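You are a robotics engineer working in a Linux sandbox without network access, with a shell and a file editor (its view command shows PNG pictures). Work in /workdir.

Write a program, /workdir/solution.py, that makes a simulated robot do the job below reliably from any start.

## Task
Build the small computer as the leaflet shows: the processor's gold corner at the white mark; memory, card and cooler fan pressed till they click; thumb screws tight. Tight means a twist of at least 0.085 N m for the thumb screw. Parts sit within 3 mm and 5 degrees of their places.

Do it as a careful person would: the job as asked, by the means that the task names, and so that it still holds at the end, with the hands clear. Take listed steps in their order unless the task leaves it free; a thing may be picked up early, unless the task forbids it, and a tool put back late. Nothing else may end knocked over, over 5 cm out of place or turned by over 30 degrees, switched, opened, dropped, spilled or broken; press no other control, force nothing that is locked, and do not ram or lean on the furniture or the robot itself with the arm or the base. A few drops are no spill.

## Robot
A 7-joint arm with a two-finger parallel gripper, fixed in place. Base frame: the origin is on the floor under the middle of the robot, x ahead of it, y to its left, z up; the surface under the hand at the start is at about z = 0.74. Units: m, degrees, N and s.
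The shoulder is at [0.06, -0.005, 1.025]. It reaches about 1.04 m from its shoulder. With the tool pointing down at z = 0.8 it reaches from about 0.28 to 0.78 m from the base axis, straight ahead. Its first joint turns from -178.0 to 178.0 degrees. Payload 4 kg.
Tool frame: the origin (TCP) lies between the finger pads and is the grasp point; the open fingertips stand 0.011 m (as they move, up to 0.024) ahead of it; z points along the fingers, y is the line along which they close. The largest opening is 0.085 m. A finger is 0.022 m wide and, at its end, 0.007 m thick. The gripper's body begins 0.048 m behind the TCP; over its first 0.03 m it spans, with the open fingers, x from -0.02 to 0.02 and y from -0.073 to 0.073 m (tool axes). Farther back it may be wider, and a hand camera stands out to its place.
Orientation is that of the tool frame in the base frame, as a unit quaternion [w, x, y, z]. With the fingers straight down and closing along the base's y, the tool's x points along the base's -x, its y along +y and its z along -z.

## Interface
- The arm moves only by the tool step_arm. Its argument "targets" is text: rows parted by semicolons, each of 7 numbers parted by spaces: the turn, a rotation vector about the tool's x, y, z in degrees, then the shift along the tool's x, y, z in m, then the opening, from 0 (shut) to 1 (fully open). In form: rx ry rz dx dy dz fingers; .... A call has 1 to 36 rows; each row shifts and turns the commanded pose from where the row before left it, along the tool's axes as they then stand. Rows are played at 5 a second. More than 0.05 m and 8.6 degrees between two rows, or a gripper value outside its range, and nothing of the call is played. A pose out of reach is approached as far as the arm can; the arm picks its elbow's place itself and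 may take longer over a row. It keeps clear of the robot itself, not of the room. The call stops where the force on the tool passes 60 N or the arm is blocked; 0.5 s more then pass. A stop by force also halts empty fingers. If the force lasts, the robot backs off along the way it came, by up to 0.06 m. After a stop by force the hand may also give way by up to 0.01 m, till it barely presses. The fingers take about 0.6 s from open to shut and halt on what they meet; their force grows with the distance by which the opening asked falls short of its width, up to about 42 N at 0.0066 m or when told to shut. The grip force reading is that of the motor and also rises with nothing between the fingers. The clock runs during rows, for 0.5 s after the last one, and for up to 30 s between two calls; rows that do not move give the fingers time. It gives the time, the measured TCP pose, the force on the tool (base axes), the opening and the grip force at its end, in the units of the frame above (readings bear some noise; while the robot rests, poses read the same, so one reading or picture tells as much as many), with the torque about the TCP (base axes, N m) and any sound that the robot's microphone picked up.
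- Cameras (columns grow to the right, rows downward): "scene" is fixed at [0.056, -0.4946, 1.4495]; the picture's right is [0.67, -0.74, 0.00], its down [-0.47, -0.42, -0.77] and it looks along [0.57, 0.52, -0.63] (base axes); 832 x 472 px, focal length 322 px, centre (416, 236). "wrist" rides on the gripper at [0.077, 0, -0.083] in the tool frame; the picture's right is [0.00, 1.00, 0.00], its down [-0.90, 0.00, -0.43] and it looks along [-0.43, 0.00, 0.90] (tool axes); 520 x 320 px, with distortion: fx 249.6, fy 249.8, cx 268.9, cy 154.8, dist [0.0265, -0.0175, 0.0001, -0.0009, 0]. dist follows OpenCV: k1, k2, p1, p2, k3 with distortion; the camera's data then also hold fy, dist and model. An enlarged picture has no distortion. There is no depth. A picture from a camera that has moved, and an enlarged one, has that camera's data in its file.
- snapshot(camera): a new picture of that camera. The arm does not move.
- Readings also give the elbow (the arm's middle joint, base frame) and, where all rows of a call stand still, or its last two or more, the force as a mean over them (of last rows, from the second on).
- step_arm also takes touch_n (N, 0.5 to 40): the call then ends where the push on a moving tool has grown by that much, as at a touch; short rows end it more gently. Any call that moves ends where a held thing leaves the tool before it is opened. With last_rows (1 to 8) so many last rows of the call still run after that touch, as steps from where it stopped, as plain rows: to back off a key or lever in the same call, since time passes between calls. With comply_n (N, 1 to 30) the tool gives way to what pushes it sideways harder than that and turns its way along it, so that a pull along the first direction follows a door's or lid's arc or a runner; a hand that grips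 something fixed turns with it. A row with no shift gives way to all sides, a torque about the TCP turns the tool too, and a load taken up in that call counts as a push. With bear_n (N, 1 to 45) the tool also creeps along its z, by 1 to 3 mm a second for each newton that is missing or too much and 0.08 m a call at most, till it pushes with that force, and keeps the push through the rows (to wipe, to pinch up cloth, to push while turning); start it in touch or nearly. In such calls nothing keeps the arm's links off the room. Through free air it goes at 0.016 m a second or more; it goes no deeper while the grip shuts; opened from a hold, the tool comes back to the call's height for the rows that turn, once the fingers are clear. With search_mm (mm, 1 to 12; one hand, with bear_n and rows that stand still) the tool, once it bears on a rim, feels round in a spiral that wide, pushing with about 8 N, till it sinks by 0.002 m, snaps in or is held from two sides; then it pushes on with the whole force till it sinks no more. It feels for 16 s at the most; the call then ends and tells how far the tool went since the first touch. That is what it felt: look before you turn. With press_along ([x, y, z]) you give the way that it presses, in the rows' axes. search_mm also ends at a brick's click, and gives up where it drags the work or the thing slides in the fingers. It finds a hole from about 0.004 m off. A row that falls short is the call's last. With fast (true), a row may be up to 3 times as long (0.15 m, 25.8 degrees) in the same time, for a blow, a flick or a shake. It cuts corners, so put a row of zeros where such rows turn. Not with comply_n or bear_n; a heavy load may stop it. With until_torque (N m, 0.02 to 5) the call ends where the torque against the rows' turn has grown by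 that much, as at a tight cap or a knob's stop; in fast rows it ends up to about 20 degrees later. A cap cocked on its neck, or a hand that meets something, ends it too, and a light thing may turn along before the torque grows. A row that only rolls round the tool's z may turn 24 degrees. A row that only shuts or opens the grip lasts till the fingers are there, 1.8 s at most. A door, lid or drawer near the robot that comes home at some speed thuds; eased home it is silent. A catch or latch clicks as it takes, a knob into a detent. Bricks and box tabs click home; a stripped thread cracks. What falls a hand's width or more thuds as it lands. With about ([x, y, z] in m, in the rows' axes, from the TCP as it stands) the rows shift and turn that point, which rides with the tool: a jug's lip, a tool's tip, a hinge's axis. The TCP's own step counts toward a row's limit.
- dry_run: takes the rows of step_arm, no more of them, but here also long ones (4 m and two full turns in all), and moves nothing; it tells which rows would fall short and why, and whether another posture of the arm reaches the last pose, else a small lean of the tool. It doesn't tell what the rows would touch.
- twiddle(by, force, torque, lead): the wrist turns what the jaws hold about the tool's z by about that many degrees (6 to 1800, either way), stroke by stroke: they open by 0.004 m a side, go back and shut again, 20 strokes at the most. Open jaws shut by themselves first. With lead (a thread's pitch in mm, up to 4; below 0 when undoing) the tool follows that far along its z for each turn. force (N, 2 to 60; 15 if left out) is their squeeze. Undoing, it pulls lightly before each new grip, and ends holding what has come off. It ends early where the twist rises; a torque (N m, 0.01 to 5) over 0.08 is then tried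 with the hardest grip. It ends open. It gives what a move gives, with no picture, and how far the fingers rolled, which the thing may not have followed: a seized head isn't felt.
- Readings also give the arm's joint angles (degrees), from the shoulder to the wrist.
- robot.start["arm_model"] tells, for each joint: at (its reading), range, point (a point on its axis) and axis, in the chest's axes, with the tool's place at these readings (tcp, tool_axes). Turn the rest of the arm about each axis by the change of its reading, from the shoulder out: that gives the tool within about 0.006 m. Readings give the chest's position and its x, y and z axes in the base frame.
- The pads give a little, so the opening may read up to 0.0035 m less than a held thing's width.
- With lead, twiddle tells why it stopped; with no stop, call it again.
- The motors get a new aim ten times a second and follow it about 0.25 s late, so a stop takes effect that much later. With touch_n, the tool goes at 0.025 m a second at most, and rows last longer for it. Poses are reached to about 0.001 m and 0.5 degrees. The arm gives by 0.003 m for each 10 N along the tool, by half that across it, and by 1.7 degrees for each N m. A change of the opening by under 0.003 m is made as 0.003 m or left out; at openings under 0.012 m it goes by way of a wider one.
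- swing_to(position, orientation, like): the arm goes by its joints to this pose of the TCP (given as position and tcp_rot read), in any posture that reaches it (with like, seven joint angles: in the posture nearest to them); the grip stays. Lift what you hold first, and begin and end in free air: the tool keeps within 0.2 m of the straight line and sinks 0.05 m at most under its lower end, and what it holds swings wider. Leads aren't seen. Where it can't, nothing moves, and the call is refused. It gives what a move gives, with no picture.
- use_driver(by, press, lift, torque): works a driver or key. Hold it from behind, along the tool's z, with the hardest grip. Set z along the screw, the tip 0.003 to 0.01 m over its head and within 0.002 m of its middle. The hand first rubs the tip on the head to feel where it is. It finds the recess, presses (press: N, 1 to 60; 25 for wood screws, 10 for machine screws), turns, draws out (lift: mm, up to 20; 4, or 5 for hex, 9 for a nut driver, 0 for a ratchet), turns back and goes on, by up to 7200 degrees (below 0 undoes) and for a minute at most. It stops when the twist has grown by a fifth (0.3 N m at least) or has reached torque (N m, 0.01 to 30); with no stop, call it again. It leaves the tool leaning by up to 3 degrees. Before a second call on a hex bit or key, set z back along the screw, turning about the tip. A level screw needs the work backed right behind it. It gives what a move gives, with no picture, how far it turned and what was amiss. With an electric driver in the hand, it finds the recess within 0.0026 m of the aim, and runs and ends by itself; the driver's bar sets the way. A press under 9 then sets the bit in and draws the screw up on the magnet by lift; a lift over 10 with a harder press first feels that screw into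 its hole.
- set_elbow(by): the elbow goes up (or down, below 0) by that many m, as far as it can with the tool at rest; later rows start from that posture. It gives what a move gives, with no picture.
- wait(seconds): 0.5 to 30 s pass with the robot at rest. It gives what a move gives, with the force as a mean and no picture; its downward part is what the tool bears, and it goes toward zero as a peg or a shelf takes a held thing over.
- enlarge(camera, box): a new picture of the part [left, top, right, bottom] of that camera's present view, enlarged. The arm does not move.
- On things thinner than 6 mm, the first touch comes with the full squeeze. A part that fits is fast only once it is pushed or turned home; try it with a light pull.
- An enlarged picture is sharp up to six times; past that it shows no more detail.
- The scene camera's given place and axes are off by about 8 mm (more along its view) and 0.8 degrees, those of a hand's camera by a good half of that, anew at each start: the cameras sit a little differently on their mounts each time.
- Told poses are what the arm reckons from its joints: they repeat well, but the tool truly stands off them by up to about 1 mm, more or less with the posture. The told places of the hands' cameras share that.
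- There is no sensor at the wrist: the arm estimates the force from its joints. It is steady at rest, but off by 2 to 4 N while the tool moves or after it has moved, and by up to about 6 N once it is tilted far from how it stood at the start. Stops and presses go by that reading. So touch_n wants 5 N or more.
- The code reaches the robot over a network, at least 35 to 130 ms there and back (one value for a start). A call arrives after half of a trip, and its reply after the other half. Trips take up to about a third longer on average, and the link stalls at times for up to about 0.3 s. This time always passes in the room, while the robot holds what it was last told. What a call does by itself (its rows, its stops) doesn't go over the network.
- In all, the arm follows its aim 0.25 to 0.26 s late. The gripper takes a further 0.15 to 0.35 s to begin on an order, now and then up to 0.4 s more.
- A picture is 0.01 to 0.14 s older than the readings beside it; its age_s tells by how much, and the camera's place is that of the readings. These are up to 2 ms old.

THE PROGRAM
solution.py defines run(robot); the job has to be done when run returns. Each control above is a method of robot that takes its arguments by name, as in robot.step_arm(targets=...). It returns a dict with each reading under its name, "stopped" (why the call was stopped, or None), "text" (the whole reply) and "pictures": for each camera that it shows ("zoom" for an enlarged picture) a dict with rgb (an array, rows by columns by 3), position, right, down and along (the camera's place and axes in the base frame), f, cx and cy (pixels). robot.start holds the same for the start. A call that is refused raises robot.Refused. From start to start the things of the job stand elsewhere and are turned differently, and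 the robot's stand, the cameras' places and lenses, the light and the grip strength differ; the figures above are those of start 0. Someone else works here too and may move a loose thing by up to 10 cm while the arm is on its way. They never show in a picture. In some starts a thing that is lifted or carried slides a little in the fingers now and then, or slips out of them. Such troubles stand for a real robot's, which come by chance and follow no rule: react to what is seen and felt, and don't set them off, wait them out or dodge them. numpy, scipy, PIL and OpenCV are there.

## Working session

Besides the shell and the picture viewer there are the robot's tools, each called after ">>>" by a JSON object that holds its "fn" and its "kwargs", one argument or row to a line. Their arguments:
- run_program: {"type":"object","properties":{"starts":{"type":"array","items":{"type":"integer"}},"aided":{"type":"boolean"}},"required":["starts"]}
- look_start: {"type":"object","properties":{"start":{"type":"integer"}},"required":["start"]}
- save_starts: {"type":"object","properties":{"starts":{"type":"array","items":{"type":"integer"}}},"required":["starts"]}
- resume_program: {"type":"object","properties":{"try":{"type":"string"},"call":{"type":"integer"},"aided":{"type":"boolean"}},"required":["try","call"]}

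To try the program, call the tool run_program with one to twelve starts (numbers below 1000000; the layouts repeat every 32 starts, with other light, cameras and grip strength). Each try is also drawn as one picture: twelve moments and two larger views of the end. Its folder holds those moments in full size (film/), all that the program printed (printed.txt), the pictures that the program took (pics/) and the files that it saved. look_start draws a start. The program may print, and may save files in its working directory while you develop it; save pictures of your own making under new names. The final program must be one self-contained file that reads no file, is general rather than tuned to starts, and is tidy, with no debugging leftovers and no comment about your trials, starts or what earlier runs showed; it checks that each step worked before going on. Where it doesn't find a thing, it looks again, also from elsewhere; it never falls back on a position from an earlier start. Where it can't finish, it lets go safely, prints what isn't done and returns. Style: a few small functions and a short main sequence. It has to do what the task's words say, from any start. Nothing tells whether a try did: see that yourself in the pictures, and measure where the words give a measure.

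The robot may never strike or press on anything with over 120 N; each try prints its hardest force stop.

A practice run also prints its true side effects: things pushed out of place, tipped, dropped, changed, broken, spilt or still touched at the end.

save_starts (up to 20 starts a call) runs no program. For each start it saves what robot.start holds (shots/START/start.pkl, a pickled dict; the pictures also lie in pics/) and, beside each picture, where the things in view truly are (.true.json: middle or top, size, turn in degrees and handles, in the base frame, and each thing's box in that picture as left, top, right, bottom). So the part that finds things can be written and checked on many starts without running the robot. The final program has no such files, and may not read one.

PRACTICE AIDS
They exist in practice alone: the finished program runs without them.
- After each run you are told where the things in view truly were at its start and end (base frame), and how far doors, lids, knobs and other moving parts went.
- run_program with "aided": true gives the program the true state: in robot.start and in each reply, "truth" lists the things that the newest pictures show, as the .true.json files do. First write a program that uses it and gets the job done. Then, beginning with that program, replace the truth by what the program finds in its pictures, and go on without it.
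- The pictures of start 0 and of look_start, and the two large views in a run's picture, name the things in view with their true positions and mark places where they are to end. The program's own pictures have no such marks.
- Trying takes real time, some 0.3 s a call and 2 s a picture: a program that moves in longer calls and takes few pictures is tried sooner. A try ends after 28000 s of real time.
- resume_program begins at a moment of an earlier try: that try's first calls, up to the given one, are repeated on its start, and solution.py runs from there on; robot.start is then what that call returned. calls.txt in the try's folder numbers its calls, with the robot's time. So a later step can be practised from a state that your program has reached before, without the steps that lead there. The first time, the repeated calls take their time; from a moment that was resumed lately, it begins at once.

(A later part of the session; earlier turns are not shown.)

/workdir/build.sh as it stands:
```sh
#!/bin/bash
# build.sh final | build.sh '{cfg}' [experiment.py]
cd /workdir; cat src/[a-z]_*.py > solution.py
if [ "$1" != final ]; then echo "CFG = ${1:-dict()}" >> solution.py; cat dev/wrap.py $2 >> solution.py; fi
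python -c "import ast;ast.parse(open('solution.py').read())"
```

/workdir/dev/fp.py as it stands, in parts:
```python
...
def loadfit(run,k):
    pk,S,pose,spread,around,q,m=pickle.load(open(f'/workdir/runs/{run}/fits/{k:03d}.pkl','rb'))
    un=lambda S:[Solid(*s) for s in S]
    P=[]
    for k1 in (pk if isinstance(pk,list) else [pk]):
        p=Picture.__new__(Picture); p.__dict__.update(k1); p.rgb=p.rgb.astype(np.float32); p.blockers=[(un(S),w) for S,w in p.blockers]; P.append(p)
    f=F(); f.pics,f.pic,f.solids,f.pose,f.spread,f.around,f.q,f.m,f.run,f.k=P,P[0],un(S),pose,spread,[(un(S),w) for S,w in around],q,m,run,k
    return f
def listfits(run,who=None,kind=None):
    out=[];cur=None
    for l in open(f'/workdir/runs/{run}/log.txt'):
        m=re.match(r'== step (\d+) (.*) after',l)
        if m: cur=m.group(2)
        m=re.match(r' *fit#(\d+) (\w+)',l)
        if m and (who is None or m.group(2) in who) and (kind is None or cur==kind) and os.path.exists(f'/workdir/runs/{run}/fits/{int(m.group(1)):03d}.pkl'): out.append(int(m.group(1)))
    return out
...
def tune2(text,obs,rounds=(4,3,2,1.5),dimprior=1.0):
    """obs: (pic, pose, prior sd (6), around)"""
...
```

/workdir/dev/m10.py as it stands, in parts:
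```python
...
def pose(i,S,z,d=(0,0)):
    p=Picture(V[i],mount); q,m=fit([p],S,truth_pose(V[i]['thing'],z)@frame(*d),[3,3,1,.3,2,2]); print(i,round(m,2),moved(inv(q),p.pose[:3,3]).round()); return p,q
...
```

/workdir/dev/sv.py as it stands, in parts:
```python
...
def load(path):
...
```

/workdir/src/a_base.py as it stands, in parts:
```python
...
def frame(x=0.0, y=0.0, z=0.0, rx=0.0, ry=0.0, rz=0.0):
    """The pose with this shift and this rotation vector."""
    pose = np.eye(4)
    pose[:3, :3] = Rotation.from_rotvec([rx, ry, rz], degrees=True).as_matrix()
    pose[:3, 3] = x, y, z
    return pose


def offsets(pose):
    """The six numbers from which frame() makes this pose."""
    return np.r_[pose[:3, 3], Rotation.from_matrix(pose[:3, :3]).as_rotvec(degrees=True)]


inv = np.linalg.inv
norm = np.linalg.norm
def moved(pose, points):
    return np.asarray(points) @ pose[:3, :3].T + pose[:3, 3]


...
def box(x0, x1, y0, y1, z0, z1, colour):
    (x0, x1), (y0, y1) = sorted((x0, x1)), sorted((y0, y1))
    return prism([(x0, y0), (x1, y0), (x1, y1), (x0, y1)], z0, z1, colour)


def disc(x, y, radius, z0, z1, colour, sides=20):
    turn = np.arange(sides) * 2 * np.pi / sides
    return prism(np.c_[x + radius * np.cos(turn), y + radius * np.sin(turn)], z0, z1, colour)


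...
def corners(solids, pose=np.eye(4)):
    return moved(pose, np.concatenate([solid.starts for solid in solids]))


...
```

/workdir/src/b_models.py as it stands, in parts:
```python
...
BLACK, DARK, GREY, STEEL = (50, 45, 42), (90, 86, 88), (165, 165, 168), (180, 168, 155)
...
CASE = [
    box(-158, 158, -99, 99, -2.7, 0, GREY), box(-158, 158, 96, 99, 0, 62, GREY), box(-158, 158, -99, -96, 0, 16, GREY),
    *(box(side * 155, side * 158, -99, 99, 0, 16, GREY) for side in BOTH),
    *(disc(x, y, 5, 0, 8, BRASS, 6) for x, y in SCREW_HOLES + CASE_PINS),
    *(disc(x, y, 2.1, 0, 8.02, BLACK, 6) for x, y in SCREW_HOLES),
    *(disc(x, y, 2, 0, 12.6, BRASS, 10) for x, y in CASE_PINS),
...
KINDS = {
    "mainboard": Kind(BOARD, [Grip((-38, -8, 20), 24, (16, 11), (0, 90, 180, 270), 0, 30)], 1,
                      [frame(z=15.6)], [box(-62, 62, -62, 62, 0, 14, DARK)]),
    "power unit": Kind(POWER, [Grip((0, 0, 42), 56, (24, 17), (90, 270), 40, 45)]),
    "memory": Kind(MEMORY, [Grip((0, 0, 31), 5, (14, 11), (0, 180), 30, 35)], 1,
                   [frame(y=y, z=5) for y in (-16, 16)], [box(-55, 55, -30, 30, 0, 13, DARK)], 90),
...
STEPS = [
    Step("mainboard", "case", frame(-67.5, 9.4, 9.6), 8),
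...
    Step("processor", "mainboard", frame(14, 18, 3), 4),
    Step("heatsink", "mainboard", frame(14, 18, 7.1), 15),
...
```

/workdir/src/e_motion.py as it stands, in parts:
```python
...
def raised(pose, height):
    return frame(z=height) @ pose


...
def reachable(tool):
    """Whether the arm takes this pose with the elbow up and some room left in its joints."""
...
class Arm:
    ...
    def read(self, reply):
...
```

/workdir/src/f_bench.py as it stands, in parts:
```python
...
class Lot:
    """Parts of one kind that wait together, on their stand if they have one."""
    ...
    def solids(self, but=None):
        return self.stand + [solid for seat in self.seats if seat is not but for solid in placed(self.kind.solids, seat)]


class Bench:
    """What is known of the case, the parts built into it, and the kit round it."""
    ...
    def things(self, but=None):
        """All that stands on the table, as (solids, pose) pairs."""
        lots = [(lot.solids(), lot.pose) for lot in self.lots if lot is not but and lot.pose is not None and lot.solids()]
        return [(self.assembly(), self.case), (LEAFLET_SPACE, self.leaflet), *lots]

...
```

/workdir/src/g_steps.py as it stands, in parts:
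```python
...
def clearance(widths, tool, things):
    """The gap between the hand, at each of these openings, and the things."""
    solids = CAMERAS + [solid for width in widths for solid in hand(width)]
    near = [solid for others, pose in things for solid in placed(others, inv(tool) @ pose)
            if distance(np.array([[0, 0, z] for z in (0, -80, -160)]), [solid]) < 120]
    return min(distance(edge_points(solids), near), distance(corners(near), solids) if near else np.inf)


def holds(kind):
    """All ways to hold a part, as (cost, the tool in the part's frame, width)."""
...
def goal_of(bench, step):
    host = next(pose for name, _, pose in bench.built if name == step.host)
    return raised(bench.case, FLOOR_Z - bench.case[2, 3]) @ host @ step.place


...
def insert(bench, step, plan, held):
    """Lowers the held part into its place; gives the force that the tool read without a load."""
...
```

```bash
cd /workdir; cat > tmp/s1.py <<'E'
exec(open('/workdir/dev/fp.py').read())
import sys; sys.path.insert(0,'/workdir/tmp'); from mm import M
ims=[]
for run,kind,who,i in (('024_start8','memory',('approach',),1),('024_start8','memory',('inspect',),2),('024_start8','thumb screw',('approach',),2),('024_start8','drive',('approach',),1),('024_start8','card',('approach',),0),('024_start4','processor',('inspect',),0)):
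    f=loadfit(run,listfits(run,who,kind)[i]); ims.append(f.pic.rgb[...,::-1].astype(np.uint8))
M(ims,w=620,h=382)
E
python tmp/s1.py; grep -n -A22 'TROUBLE there is no way' runs/024_start4/log.txt | grep -e inspect -e lot | head -5 | cut -c1-150; grep -e '^  lot' runs/024_start4/log.txt | cut -c1-80
```

```text
209-   fit#65 inspect d [ 0.22  0.19  0.    0.    0.   -0.01] m 0.69 cpu 0.2
210-   fit#66 inspect d [ 0.22 -0.19  0.   -0.    0.   -0.02] m 0.49 cpu 0.2
211-   fit#67 inspect d [-0.22 -0.19  0.   -0.   -0.    0.01] m 0.65 cpu 0.2
212-   fit#68 inspect d [-0.23  0.18  0.    0.   -0.   -0.01] m 0.49 cpu 0.2
218-   fit#69 inspect d [-0.01 -0.07  0.    0.    0.    0.  ] m 0.69 cpu 0.2
  lot mainboard [331.18 620.42 -26.71]
  lot power unit [713.21 279.12 -44.59]
  lot memory [597.16  59.88 -23.75]
  lot thumb screw [405.92 261.84 -47.75]
  lot cooler fan [155.04 556.65 -68.63]
  lot processor [297.77 345.97 -67.98]
  lot cage [794.32 221.41 -64.08]
  lot drive [821.77  92.34 -76.65]
  lot card [472.92 134.02 -69.92]
  lot heatsink [218.8  459.68  13.73]
  lot case fan [723.64  10.71 121.21]
```

View /workdir/tmp/m.png

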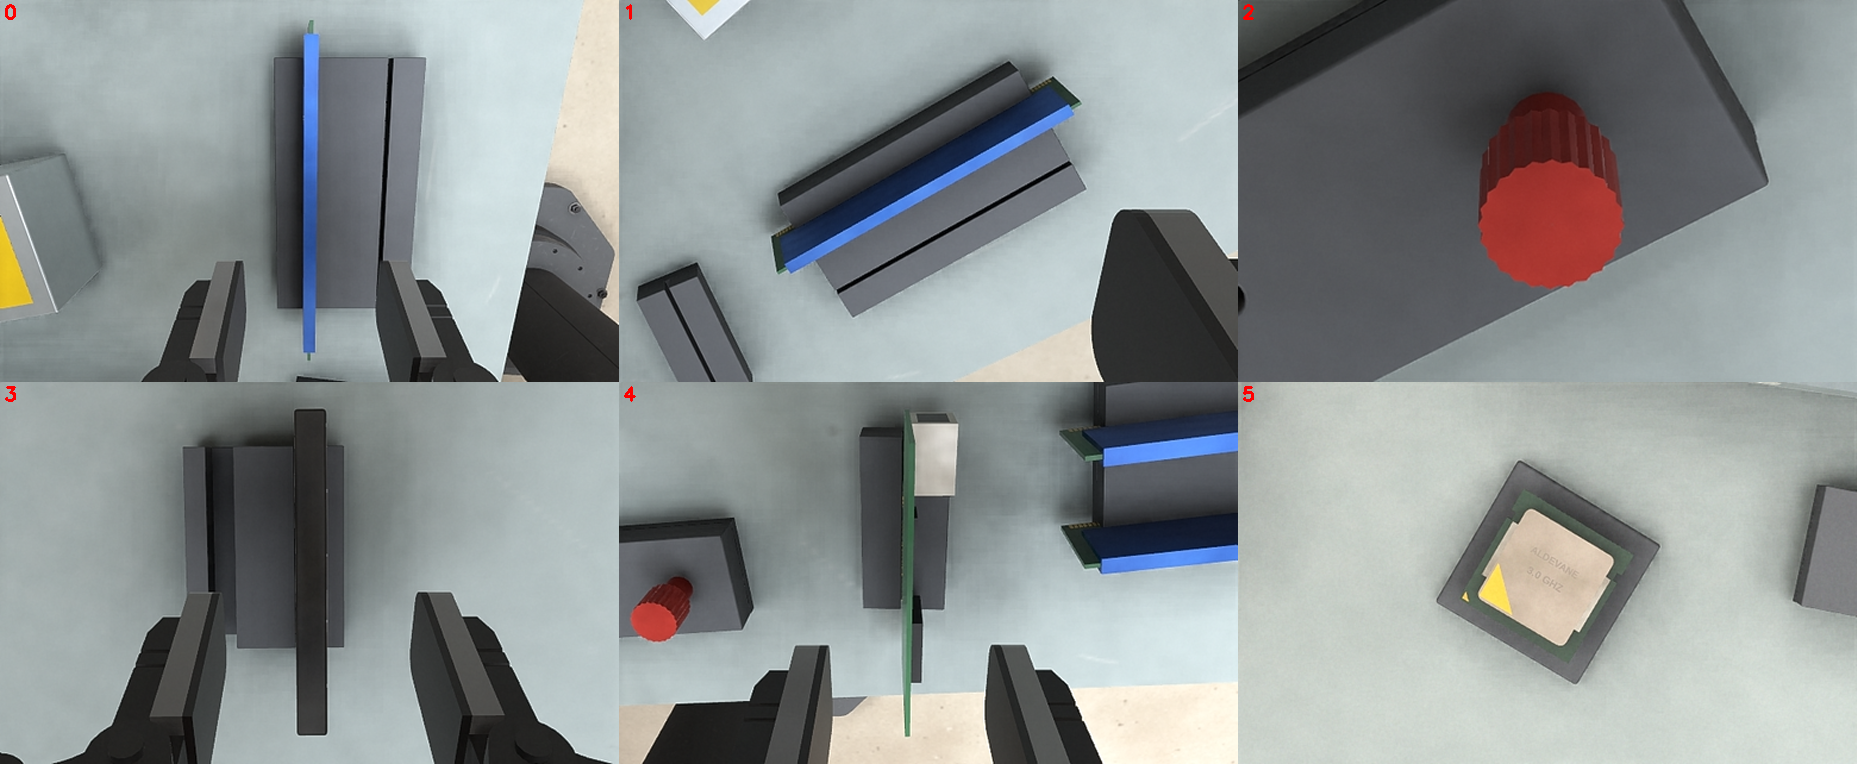

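```bash
cd /workdir; cat > dev/st.py <<'E'
# load a saved state offline
import pickle,glob,time,sys,re
for f in sorted(glob.glob('/workdir/src/[a-z]_*.py')): exec(open(f).read())
np.set_printoptions(suppress=True,linewidth=200,precision=2)
def note(*a): pass
def state(run,k):
    st=pickle.load(open(f'/workdir/runs/{run}/state{k:02d}.pkl','rb')); b=Bench(None,None); b.lots=[]
    for n,p,seats,stand in st['lots']: l=Lot(n); l.pose,l.seats=p,seats; l.stand=l.stand if stand else []; b.lots.append(l)
    b.__dict__.update(st['bench']); b.built=[(n,CASE if n=='case' else KINDS[n].solids,p) for n,p in st['built']]; return b
E
cat > tmp/p1.py <<'E'
exec(open('/workdir/dev/st.py').read())
b=state('024_start4',3); lot=[l for l in b.lots if l.name=='processor'][0]; goal=goal_of(b,STEPS[3]); print(offsets(b.case),[(n,offsets(p)) for n,_,p in b.built[1:]])
for c,h,w in holds(lot.kind):
    t=lot.pose@lot.seats[0]@h; print([reachable(raised(x,z)) for x in (t,goal@h) for z in (0,105)],clearance((w,w+12),t,b.things(but=lot)),clearance((w,w+4),goal@h,b.things()[:2]))
E
python tmp/p1.py; cat > tmp/s2.py <<'E'
exec(open('/workdir/dev/fp.py').read())
o=[]
for s in (0,3,4,6,8,9,12,13):
    run='024_start%d'%s; ks=listfits(run,('approach',),'memory'); f=loadfit(run,ks[-1]); lot=f.around[0][1]; d=(inv(lot)@f.q)[1,3]
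    o.append((f.pic,lot@frame(rz=0 if d>0 else 180),[1,1,.3,.1,.1,.5],[(f.solids,f.q)]))
tune2("[box(-{l=55},{l},-{w=30},-{a=17},0,{h=13},DARK),box(-{l},{l},-{b=15},{w},0,{h},DARK),box(-{l},{l},-{a},-{b},0,5,np.array(BLACK)/3)]",o)
E
python tmp/s2.py 2>&1 | tail -3 | cut -c1-250; python - <<'E'
import pickle
T=pickle.load(open('/workdir/runs/024_start4/truth.pkl','rb')); seen=set()
for k in sorted(T,reverse=True):
    for t in T[k]:
        if t['name'] not in seen and ('stand' in t['name'] or 'card' in t['name'] or 'rest' in t['name']): seen.add(t['name']); print(str(t)[:300])
E
```

```text
[503.17 372.54 749.48   0.    -0.   -44.94] [('mainboard', array([-67.71,   8.93,   9.6 ,   0.  ,   0.  ,   0.21])), ('thumb screw', array([-144.34,  -67.61,    1.6 ,    0.  ,    0.  ,   -0.2 ])), ('thumb screw', array([ 9.53, 53.16,  1.6 ,  0.  ,  0.  ,  0.76]))]
[np.True_, np.True_, np.True_, np.True_] 21.434637698192027 -1.0147722226574452
[np.True_, np.True_, np.True_, np.True_] 21.434637698191985 -1.0147722226574452
[box(-54.48,54.48,-29.91,-16.96,0,14.05?,DARK),box(-54.48,54.48,-15.18,29.91,0,14.05?,DARK),box(-54.48,54.48,-16.96,-15.18,0,5,np.array(BLACK)/3)]
match [0.84 0.92 0.89 0.93 0.91 0.9  0.93 0.87]
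mean [-0.08 -0.01 -0.    0.    0.    0.01] sd [0.63 0.63 0.08 0.   0.   0.04]
{'name': 'network card', 'centre': [0.505, 0.091, 0.744], 'size': [0.014, 0.088, 0.048], 'yaw': 54.0, 'tilt': 90, 'foot_top_z': [0.731, 0.756]}
{'name': 'drive stand', 'centre': [0.822, 0.092, 0.751], 'size': [0.08, 0.062, 0.023], 'yaw': 13.0, 'tilt': 0, 'foot_top_z': [0.74, 0.763]}
{'name': 'screw stand', 'centre': [0.406, 0.262, 0.748], 'size': [0.12, 0.036, 0.016], 'yaw': -48.0, 'tilt': 0, 'foot_top_z': [0.74, 0.756]}
{'name': 'memory stand', 'centre': [0.598, 0.06, 0.746], 'size': [0.11, 0.06, 0.013], 'yaw': -24.0, 'tilt': 0, 'foot_top_z': [0.74, 0.753]}
{'name': 'card stand', 'centre': [0.478, 0.136, 0.746], 'size': [0.06, 0.028, 0.012], 'yaw': 21.0, 'tilt': 0, 'foot_top_z': [0.74, 0.752]}
{'name': 'processor rest', 'centre': [0.298, 0.346, 0.747], 'size': [0.05, 0.05, 0.014], 'yaw': -68.0, 'tilt': 0, 'foot_top_z': [0.74, 0.754]}
{'name': 'board rest', 'centre': [0.331, 0.62, 0.747], 'size': [0.124, 0.124, 0.014], 'yaw': -27.0, 'tilt': 0, 'foot_top_z': [0.74, 0.754]}
```

```bash
cd /workdir; cp -r src tmp/src_v1
python - <<'E'
import json,glob,numpy as np
exec(open('/workdir/src/a_base.py').read())
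np.set_printoptions(suppress=True,precision=0,linewidth=200)
P=[];R={}
for s in range(20):
    T={}
    for f in glob.glob(f'/workdir/shots/{s}/**/*.true.json',recursive=True):
        d=json.load(open(f)); d=d if isinstance(d,list) else d.get('things',d)
        for t in d: T[t['name'],tuple(t['centre'])]=t
    c=[t for t in T.values() if t['name']=='small computer case']
    if not c: print('no case',s); continue
    C=frame(*1000*np.array(c[0]['centre']),rz=c[0]['yaw'])
    for t in T.values():
        if 'leaflet' in t['name'] or 'size' not in t or max(t['size'])>.3: continue
        p=inv(C)@frame(*1000*np.array(t['centre']),rz=t['yaw']); h=500*np.array(t['size'])
        P+=list(moved(p,[[i*h[0],j*h[1],0] for i in (-1,1) for j in (-1,1)]))
        R.setdefault(t['name'],[]).append(norm(1000*np.array(t['centre'][:2])-[60,0]))
P=np.array(P); print(P.min(0),P.max(0),np.percentile(P,[2,98],axis=0))
for k,v in R.items(): print(k,int(min(v)),int(max(v)),end='; ')
E
cat > tmp/s3.py <<'E'
exec(open('/workdir/dev/fp.py').read())
import sys; sys.path.insert(0,'/workdir/tmp'); from mm import M
ims=[]
for run,kind,who,i in (('024_start8','thumb screw',('inspect',),2),('024_start9','thumb screw',('inspect',),1),('024_start8','case fan',('inspect',),0)):
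    f=loadfit(run,listfits(run,who,kind)[i]); ims.append(f.pic.rgb[...,::-1].astype(np.uint8))
M(ims,w=620,h=382)
o=[]
for s in (0,3,8,9,12):
    run='024_start%d'%s; f=loadfit(run,listfits(run,('inspect',),'thumb screw')[-1]); st=[frame(x=x,z=8) for x in (-42,0,42)]
    sc=f.solids[-3:]; x=corners(sc)[:,0].mean(); 
    o.append((f.pic,f.q@frame(rz=0 if x>0 else 180),[1,1,.3,.1,.1,.5],[(sc,f.q)]))
tune2("[box(-{l=60},{l},-{w=18},{w},0,{h=16},DARK),disc(0,0,{r=3},0,{h}+.02,np.array(BLACK)/3,8),disc(-{x=42},0,{r},0,{h}+.02,np.array(BLACK)/3,8)]",o)
E
python tmp/s3.py 2>&1 | tail -3 | cut -c1-250
```

```text
no case 0
no case 1
no case 2
no case 4
no case 5
no case 6
no case 7
no case 8
no case 9
no case 10
no case 11
no case 12
no case 13
no case 14
no case 15
no case 16
no case 17
no case 18
no case 19
[-509. -248.  -28.] [455. 181.   5.] [[-478. -237.  -28.]
 [ 453.  175.    5.]]
small mainboard 686 686; new processor 401 401; small heatsink 525 525; slim power unit 686 686; twin drive cage 689 689; small hard drive 756 787; white case fan 539 539; thumb screw 361 380; cooler fan 664 664; blue memory module 475 507; network card 344 344; [box(-59.93,59.93,-17.94,17.94,0,16.59?,DARK),disc(0,0,2.56,0,16.59?+.02,np.array(BLACK)/3,8),disc(-41.96,0,2.56,0,16.59?+.02,np.array(BLACK)/3,8)]
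match [0.96 0.7  0.93 0.96 0.91]
mean [ 0.    0.02 -0.    0.01  0.   -0.03] sd [0.05 0.07 0.05 0.01 0.   0.04]
```

View /workdir/tmp/m.png

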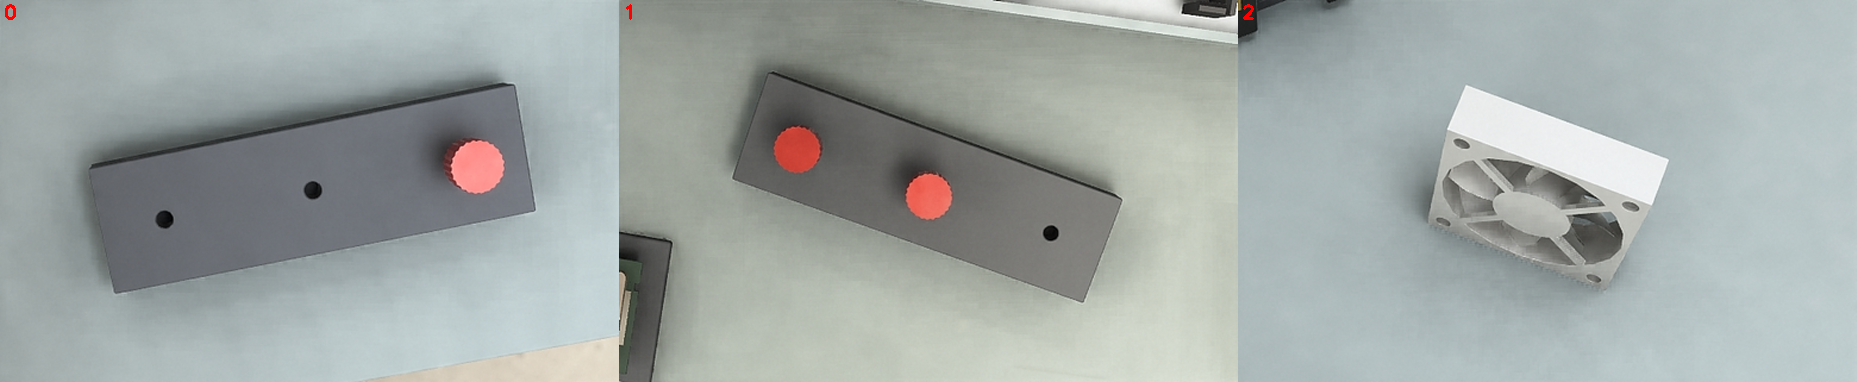

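```bash
cd /workdir && ls && wc -l src/*.py dev/wrap.py && cat build.sh && cat src/a_base.py src/b_models.py
```

```text
build.sh
dev
pics
runs
shots
solution.py
src
start0
tmp
  100 src/a_base.py
  151 src/b_models.py
  170 src/c_vision.py
  114 src/d_detect.py
  167 src/e_motion.py
  168 src/f_bench.py
  234 src/g_steps.py
   77 dev/wrap.py
 1181 total
#!/bin/bash
# build.sh final | build.sh '{cfg}' [experiment.py]
cd /workdir; cat src/[a-z]_*.py > solution.py
if [ "$1" != final ]; then echo "CFG = ${1:-dict()}" >> solution.py; cat dev/wrap.py $2 >> solution.py; fi
python -c "import ast;ast.parse(open('solution.py').read())"
"""Builds the small computer in the order of its leaflet.

Every part is described by a few coloured prisms. Parts are found, and measured
on the table, in the hand and in their places, by fitting those prisms to
pictures of the hand camera. Lengths are in mm, angles in degrees, and a pose
is a 4 x 4 matrix.
"""
from collections import namedtuple
from itertools import product

import cv2
import numpy as np
from scipy.optimize import least_squares
from scipy.spatial.transform import Rotation

TABLE_Z, FLOOR_Z = 740.0, 748.0
SHOULDER = np.array([60.0, 0.0, 1025.0])


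# ---------------------------------------------------------------- geometry

def frame(x=0.0, y=0.0, z=0.0, rx=0.0, ry=0.0, rz=0.0):
    """The pose with this shift and this rotation vector."""
    pose = np.eye(4)
    pose[:3, :3] = Rotation.from_rotvec([rx, ry, rz], degrees=True).as_matrix()
    pose[:3, 3] = x, y, z
    return pose


def offsets(pose):
    """The six numbers from which frame() makes this pose."""
    return np.r_[pose[:3, 3], Rotation.from_matrix(pose[:3, :3]).as_rotvec(degrees=True)]


inv = np.linalg.inv
norm = np.linalg.norm


def moved(pose, points):
    return np.asarray(points) @ pose[:3, :3].T + pose[:3, 3]


def wrapped(angle):
    return (angle + 180.0) % 360.0 - 180.0


def yaw_of(pose):
    return np.degrees(np.arctan2(pose[1, 0], pose[0, 0]))


def bearing(point):
    return np.degrees(np.arctan2(point[1] - SHOULDER[1], point[0] - SHOULDER[0]))


Solid = namedtuple("Solid", "normals limits starts ends colour")


def prism(corners, z0, z1, colour):
    """An upright solid on a convex, counter-clockwise outline."""
    corners = np.array(corners, float)
    sides = np.roll(corners, -1, 0) - corners
    out = np.c_[sides[:, 1], -sides[:, 0]] / norm(sides, axis=1)[:, None]
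    low, high = (np.c_[corners, np.full(len(corners), z)] for z in (z0, z1))
    return Solid(normals=np.r_[np.c_[out, np.zeros(len(out))], [[0, 0, 1], [0, 0, -1]]],
                 limits=np.r_[(out * corners).sum(1), z1, -z0],
                 starts=np.r_[high, low, low],
                 ends=np.r_[np.roll(high, -1, 0), np.roll(low, -1, 0), high],
                 colour=np.array(colour, float))


def box(x0, x1, y0, y1, z0, z1, colour):
    (x0, x1), (y0, y1) = sorted((x0, x1)), sorted((y0, y1))
    return prism([(x0, y0), (x1, y0), (x1, y1), (x0, y1)], z0, z1, colour)


def disc(x, y, radius, z0, z1, colour, sides=20):
    turn = np.arange(sides) * 2 * np.pi / sides
    return prism(np.c_[x + radius * np.cos(turn), y + radius * np.sin(turn)], z0, z1, colour)


def placed(solids, pose):
    """The solids, carried to the pose."""
    return [Solid(normals, solid.limits + normals @ pose[:3, 3], moved(pose, solid.starts), moved(pose, solid.ends),
                  solid.colour) for solid in solids for normals in [solid.normals @ pose[:3, :3].T]]


def corners(solids, pose=np.eye(4)):
    return moved(pose, np.concatenate([solid.starts for solid in solids]))


def edge_points(solids, spacing=4.0):
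    starts, ends = corners(solids), np.concatenate([solid.ends for solid in solids])
    return np.concatenate([np.linspace(a, b, 2 + int(min(norm(b - a) / spacing, 100))) for a, b in zip(starts, ends)])


def distance(points, solids):
    """Roughly how far the nearest of the points lies outside the solids."""
    return min(((points @ solid.normals.T - solid.limits).max(1).min(initial=np.inf) for solid in solids), default=np.inf)


# ---------------------------------------------------------------- the parts

TABLE = np.array([160.0, 165.0, 155.0])
GREEN, MINT, TEAL, BLUE = (40, 95, 50), (80, 165, 110), (115, 145, 145), (50, 80, 180)
RED, PINK, YELLOW, GOLD, BRASS = (205, 60, 50), (185, 90, 80), (255, 210, 50), (235, 185, 90), (205, 155, 55)
BLACK, DARK, GREY, STEEL = (50, 45, 42), (90, 86, 88), (165, 165, 168), (180, 168, 155)
CREAM, WHITE, GLARE = (235, 220, 195), (245, 238, 228), (400, 390, 370)
PURPLE, SHADED = (140, 80, 140), (200, 190, 180)
BOTH = (-1, 1)
SIDEWAYS = frame(rx=90) @ frame(ry=90)


def guides(x, y, a, b, along_a, along_b, height, colour):
    """Four angles, 3 thick, round the corners of a rectangle with half sides a and b."""
    return [solid for i in BOTH for j in BOTH for solid in (
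        box(x + i * a, x + i * (a + 3), y + j * (b + 3), y + j * (b - along_b), 0, height, colour),
        box(x + i * a, x + i * (a - along_a), y + j * b, y + j * (b + 3), 0, height, colour))]


def funnel(pose, inner, outer, length, height, chamfer, colour):
    """Two walls along the pose's x, bevelled towards the gap between them."""
    shape = [(inner, 0), (outer, 0), (outer, height), (inner + chamfer, height), (inner, height - chamfer)]
    return [solid for turn in (0, 180)
            for solid in placed([prism(shape, -length, length, colour)], pose @ frame(rz=turn) @ SIDEWAYS)]


def slot(pose, length, post_height, colour):
    return [*funnel(pose, 1, 3.65, length, 7.4, 1.2, colour),
            *funnel(pose @ frame(rz=90), length, length + 3.6, 3.65, post_height, 1.55, CREAM)]


SCREW_HOLES = ((-145, -67.5), (9, 53.5), (53, -40))
CASE_PINS = ((10, -68.5), (-145, 86.5))
CASE = [
    box(-158, 158, -99, 99, -2.7, 0, GREY), box(-158, 158, 96, 99, 0, 62, GREY), box(-158, 158, -99, -96, 0, 16, GREY),
    *(box(side * 155, side * 158, -99, 99, 0, 16, GREY) for side in BOTH),
    *(disc(x, y, 5, 0, 8, BRASS, 6) for x, y in SCREW_HOLES + CASE_PINS),
    *(disc(x, y, 2.1, 0, 8.02, BLACK, 6) for x, y in SCREW_HOLES),
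    *(disc(x, y, 2, 0, 12.6, BRASS, 10) for x, y in CASE_PINS),
    disc(-68, 9.5, 6, 0, 8, BLACK), *(box(33, 73, y, y + 8, 0, 8, GREY) for y in (-6, 74)),
    *guides(53, 38, 21.6, 54.6, 11, 11, 15.5, GREY), *guides(121, 22, 28.6, 70.6, 12, 12, 10.5, GREY),
    *guides(53, -80, 30.6, 8.1, 8, 8.1, 24, BLACK)]

BOARD = [
    box(-85, 85, -85, 85, -1.6, 0, GREEN), prism([(-17.1, -13.1), (-0.8, -13.1), (-17.1, 3.3)], 0, 0.02, WHITE),
    *(disc(x, y, radius, 0, z, colour) for x, y in ((-77, 77), (77, 44), (-77, -77), (78, -78))
      for radius, z, colour in ((5.1, 0.02, GOLD), (2.5, 0.04, DARK))),
    *(box(x0, x1, 65, 84, 0, z, colour) for x0, x1, z, colour in (
        (-49, -33, 26, STEEL), (-30, -14, 16, STEEL), (-10, 22, 13, BLUE), (26, 42, 26, STEEL), (47, 60, 22, PINK))),
    *(disc(x, y, 3.2, 0, 7.5, WHITE, 12) for x, y in (
        *((-14 + 9 * k, 55) for k in range(6)), (-44, 46), (-44, 29), (-44, 20), (62, -12), (62, -21))),
    *(box(-50.05 + 3.73 * k, -48.35 + 3.73 * k, -20, 4, 0, 20, BLACK) for k in range(7)),
    box(-9, 37, -5, 41, 0, 2.9, BLACK), box(-2.9, 30.9, 1.1, 34.9, 0, 3, BRASS), box(8.8, 19.2, 10.8, 25.2, 0, 3.1, BLACK),
    *(disc(x, 18, 2, 0, 18.4, STEEL, 10) for x in (-20, 48)), box(72.2, 81.8, -25.6, 17.6, 0, 11, CREAM),
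    *slot(frame(6, -38), 66.95, 12.9, BLUE), *slot(frame(6, -60), 66.95, 12.9, BLUE), *slot(frame(-68, 36, rz=90), 22.6, 8.9, CREAM)]

SCREW = [disc(0, 0, 6.95, 18.1, 30, RED), disc(0, 0, 4.5, 7.9, 18.1, RED), disc(0, 0, 2.05, 1, 7.9, STEEL, 10)]
PROCESSOR = [box(-18.8, 18.8, -18.8, 18.8, 0, 1.1, GREEN), box(-16.8, 16.8, -9.1, 9.1, 0, 1.6, CREAM),
             box(-14.9, 14.9, -15.4, 15.4, 0, 4.07, CREAM),
             prism([(-14.1, -14.5), (-2.9, -14.5), (-14.1, -3.25)], 0, 4.09, YELLOW)]
HEATSINK = [box(-27, 27, -27, 27, 0, 4, DARK), box(-40.7, 40.7, -6.9, 6.9, 0, 2.8, STEEL),
            *(box(-27, 27, 6.5 * k - 1.05, 6.5 * k + 1.05, 0, 28, CREAM) for k in range(-4, 5)),
            *(disc(side * 34, 0, 2.8, 0, 2.82, DARK) for side in BOTH),
            *(disc(side * 20, side * 20, 1.9, 20, 31.6, CREAM, 10) for side in BOTH)]
COOLER = [box(-25, 25, -25, 25, 0, 15, BLACK), disc(0, 0, 9.2, 0, 15.2, MINT)]
CARD = [box(-0.75, 0.75, -44, 44, 8, 48, GREEN), box(0, 0.77, -26, 18, 35.7, 43.8, WHITE), box(-0.7, 0.7, -22, 22, 0, 8, GOLD),
        box(0, 13, 24, 44, 12, 27, STEEL), box(0, 5, -38, -16, 12, 29.8, BLACK), box(0, 2.9, 2, 16, 14, 23.8, BLACK)]
MEMORY = [box(-66.6, 66.6, -0.68, 0.68, 0, 30, GREEN), box(-62.1, 62.1, -2.5, 2.5, 9, 31, BLUE),
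          box(-56, -10, -2.52, 0, 13, 27.3, WHITE)]
POWER = [box(-27.9, 27.9, -69.9, 69.9, 0, 42, GREY), box(-22, 22, -62.2, -30.1, 0, 42.02, YELLOW),
         box(-22, 22, -24.2, 16.1, 0, 42.02, WHITE), *(box(-20, 20, 26.1 + 6 * k, 29.1 + 6 * k, 0, 42.02, BLACK) for k in range(7))]
CAGE = [box(-20.9, 20.9, -53.9, 53.9, 0, 3, BLACK), box(-9, 9, -87.3, -53, 0, 2, TEAL), disc(0, -78, 2.8, 0, 2.02, GREY),
        *funnel(frame(), 50.8, 54.1, 17.9, 46, 1.55, TEAL),
        *(wall for x in (-12.5, 12.5) for wall in funnel(frame(x, rz=90), 5.35, 8.55, 54.05, 46, 1.55, TEAL)),
        *(box(side * 21, side * 21.1, 12 * k - 42.1, 12 * k - 37.1, 13.8, 35.9, BLACK) for side in BOTH for k in range(7))]
DRIVE = [box(-4.75, 4.75, -49.8, 49.8, 0, 70, BLACK), box(0, 4.77, -48.2, 48.2, 2, 69.3, GREY),
         box(0, 4.79, -35, 35, 8, 50, WHITE), box(0, 4.79, -35, 35, 50, 63.5, PURPLE)]
FAN = [box(-30, 30, -7.5, 7.5, 0, 60, WHITE), *placed([
    disc(0, 30, 28, -7.52, 7.52, SHADED), disc(0, 30, 12, -7.54, 7.54, WHITE), disc(0, 30, 11, 0, 7.56, GREY)], frame(rx=90))]
LEAFLET = placed([box(-210, 210, 0, 3, 0, 297, GLARE)], frame(y=-96, z=2, rx=-27))
LEAFLET_SPACE = placed([prism([(-100, 0), (97, 0), (42, 270)], -212, 212, WHITE)], SIDEWAYS)
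TABLE_TOP = [box(-2000, 2000, -2000, 2000, 0, TABLE_Z, TABLE)]

# A grip closes across the heading, on the given width, with the fingertips at one of the depths below its point.
Grip = namedtuple("Grip", "point width depths headings slide pitch")
Kind = namedtuple("Kind", "solids grips symmetry seats stand side", defaults=(1, [frame()], [], None))
KINDS = {
    "mainboard": Kind(BOARD, [Grip((-38, -8, 20), 24, (16, 11), (0, 90, 180, 270), 0, 30)], 1,
                      [frame(z=15.6)], [box(-62, 62, -62, 62, 0, 14, DARK)]),
    "power unit": Kind(POWER, [Grip((0, 0, 42), 56, (24, 17), (90, 270), 40, 45)]),
    "memory": Kind(MEMORY, [Grip((0, 0, 31), 5, (14, 11), (0, 180), 30, 35)], 1,
                   [frame(y=y, z=5) for y in (-16, 16)], [box(-55, 55, -30, 30, 0, 13, DARK)], 90),
    "thumb screw": Kind(SCREW, [Grip((0, 0, 30), 14, (9,), range(0, 360, 30), 0, 0)], 12,
                        [frame(x=x, z=8) for x in (-42, 0, 42)], [box(-60, 60, -18, 18, 0, 16, DARK)]),
    "cooler fan": Kind(COOLER, [Grip((0, 0, 15), 50, (11,), (0, 90, 180, 270), 0, 30)], 4),
    "processor": Kind(PROCESSOR, [Grip((0, 0, 4.07), 30.8, (3.6,), (0, 180), 0, 0)], 1,
                      [frame(z=14)], [box(-25, 25, -25, 25, 0, 3.2, DARK)]),
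    "cage": Kind(CAGE, [Grip((0, 0, 46), 42, (22, 15), (90, 270), 40, 45)]),
    "drive": Kind(DRIVE, [Grip((0, 0, 70), 9.5, (18, 13, 9, 7), (90, 270), 40, 45)], 1,
                  [frame(x=x, z=5) for x in (-17, 17)], [box(-31, 31, -40, 40, 0, 23, DARK)], 0),
    "card": Kind(CARD, [Grip((0, 0, 48), 1.5, (15,), (90, 270), 10, 30)], 1,
                 [frame(y=-0.5, z=4.8, ry=2.2)], [box(-14, 14, -25, 35, 0, 12, DARK)], 0),
    "heatsink": Kind(HEATSINK, [Grip((0, 0, 28), 54, (16,), (0, 180), 0, 30)], 2),
    "case fan": Kind(FAN, [Grip((0, 0, 60), 15, (20,), (0, 180), 20, 45), Grip((0, 0, 60), 60, (20,), (90, 270), 0, 45)],
                     side=90)}

# A part goes to its place on its host. It meets guides at the entry height above that place,
# and below the seated height it is in them and only waits for its fastening.
Step = namedtuple("Step", "kind host place entry seated fastening", defaults=(1.8, None))
STEPS = [
    Step("mainboard", "case", frame(-67.5, 9.4, 9.6), 8),
    Step("thumb screw", "case", frame(*SCREW_HOLES[0], 1.6), 9, 6, "screw"),
    Step("thumb screw", "case", frame(*SCREW_HOLES[1], 1.6), 9, 6, "screw"),
    Step("processor", "mainboard", frame(14, 18, 3), 4),
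    Step("heatsink", "mainboard", frame(14, 18, 7.1), 15),
    Step("cooler fan", "heatsink", frame(0, 0, 28), 6.5, 4, "click"),
    Step("card", "mainboard", frame(-68, 37.8, 2.2), 7, 3.6, "click"),
    Step("memory", "mainboard", frame(6, -38, 2.2), 11, 6.8, "click"),
    Step("memory", "mainboard", frame(6, -60, 2.2), 11, 6.8, "click"),
    Step("power unit", "case", frame(121, 22, 0), 13),
    Step("cage", "case", frame(53, 38, 8), 10),
    Step("thumb screw", "case", frame(*SCREW_HOLES[2], 2), 9, 6, "screw"),
    Step("case fan", "case", frame(53, -80, 0), 26),
    Step("drive", "cage", frame(-12.5, 0, 3), 43),
    Step("drive", "cage", frame(12.5, 0, 3), 43)]


def fingertip(width):
    """How far ahead of the TCP the fingers end at this opening."""
    return 11 + np.sqrt(57.15 ** 2 - (width / 2 - 5) ** 2) - 43.15


def pads(width):
    half = [(11, -37.5), (11, -3.6), (10.5, -1.8), (9.2, -0.5), (7.4, 0)]
    shape = half + [(-x, z) for x, z in half[::-1]]
    pad = placed([prism(shape, 0, 1.5, BLACK), prism(shape, 1.5, 6.6, DARK)], frame(0, -width / 2, fingertip(width), rx=90))
    return pad + placed(pad, frame(rz=180))


def hand(width):
    """The fingers, the gripper and its cameras in the tool's frame."""
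    y, z = width / 2, fingertip(width)
    backing = [(y + 5, z - 53), (y + 32, z - 53), (y + 30, z - 45), (y + 13, z - 10), (y + 11, z - 5), (y + 5, z - 5)]
    links = [(5, -95), (64, -95), (max(y + 32.5, 64.5), -60), (y + 32, z - 47), (y + 15, z - 38), (y + 1, z - 38)]
    finger = placed([prism(backing, -8, 8, BLACK), prism(links, -19, 19, BLACK)], SIDEWAYS)
    return [*pads(width), *finger, *placed(finger, frame(rz=180)), disc(0, 0, 46, -330, -78, BLACK, 12)]


CAMERAS = [box(40, 103, -17, 17, -118, -75, BLACK), box(0, 82, -48, 48, -178, -135, WHITE)]
```

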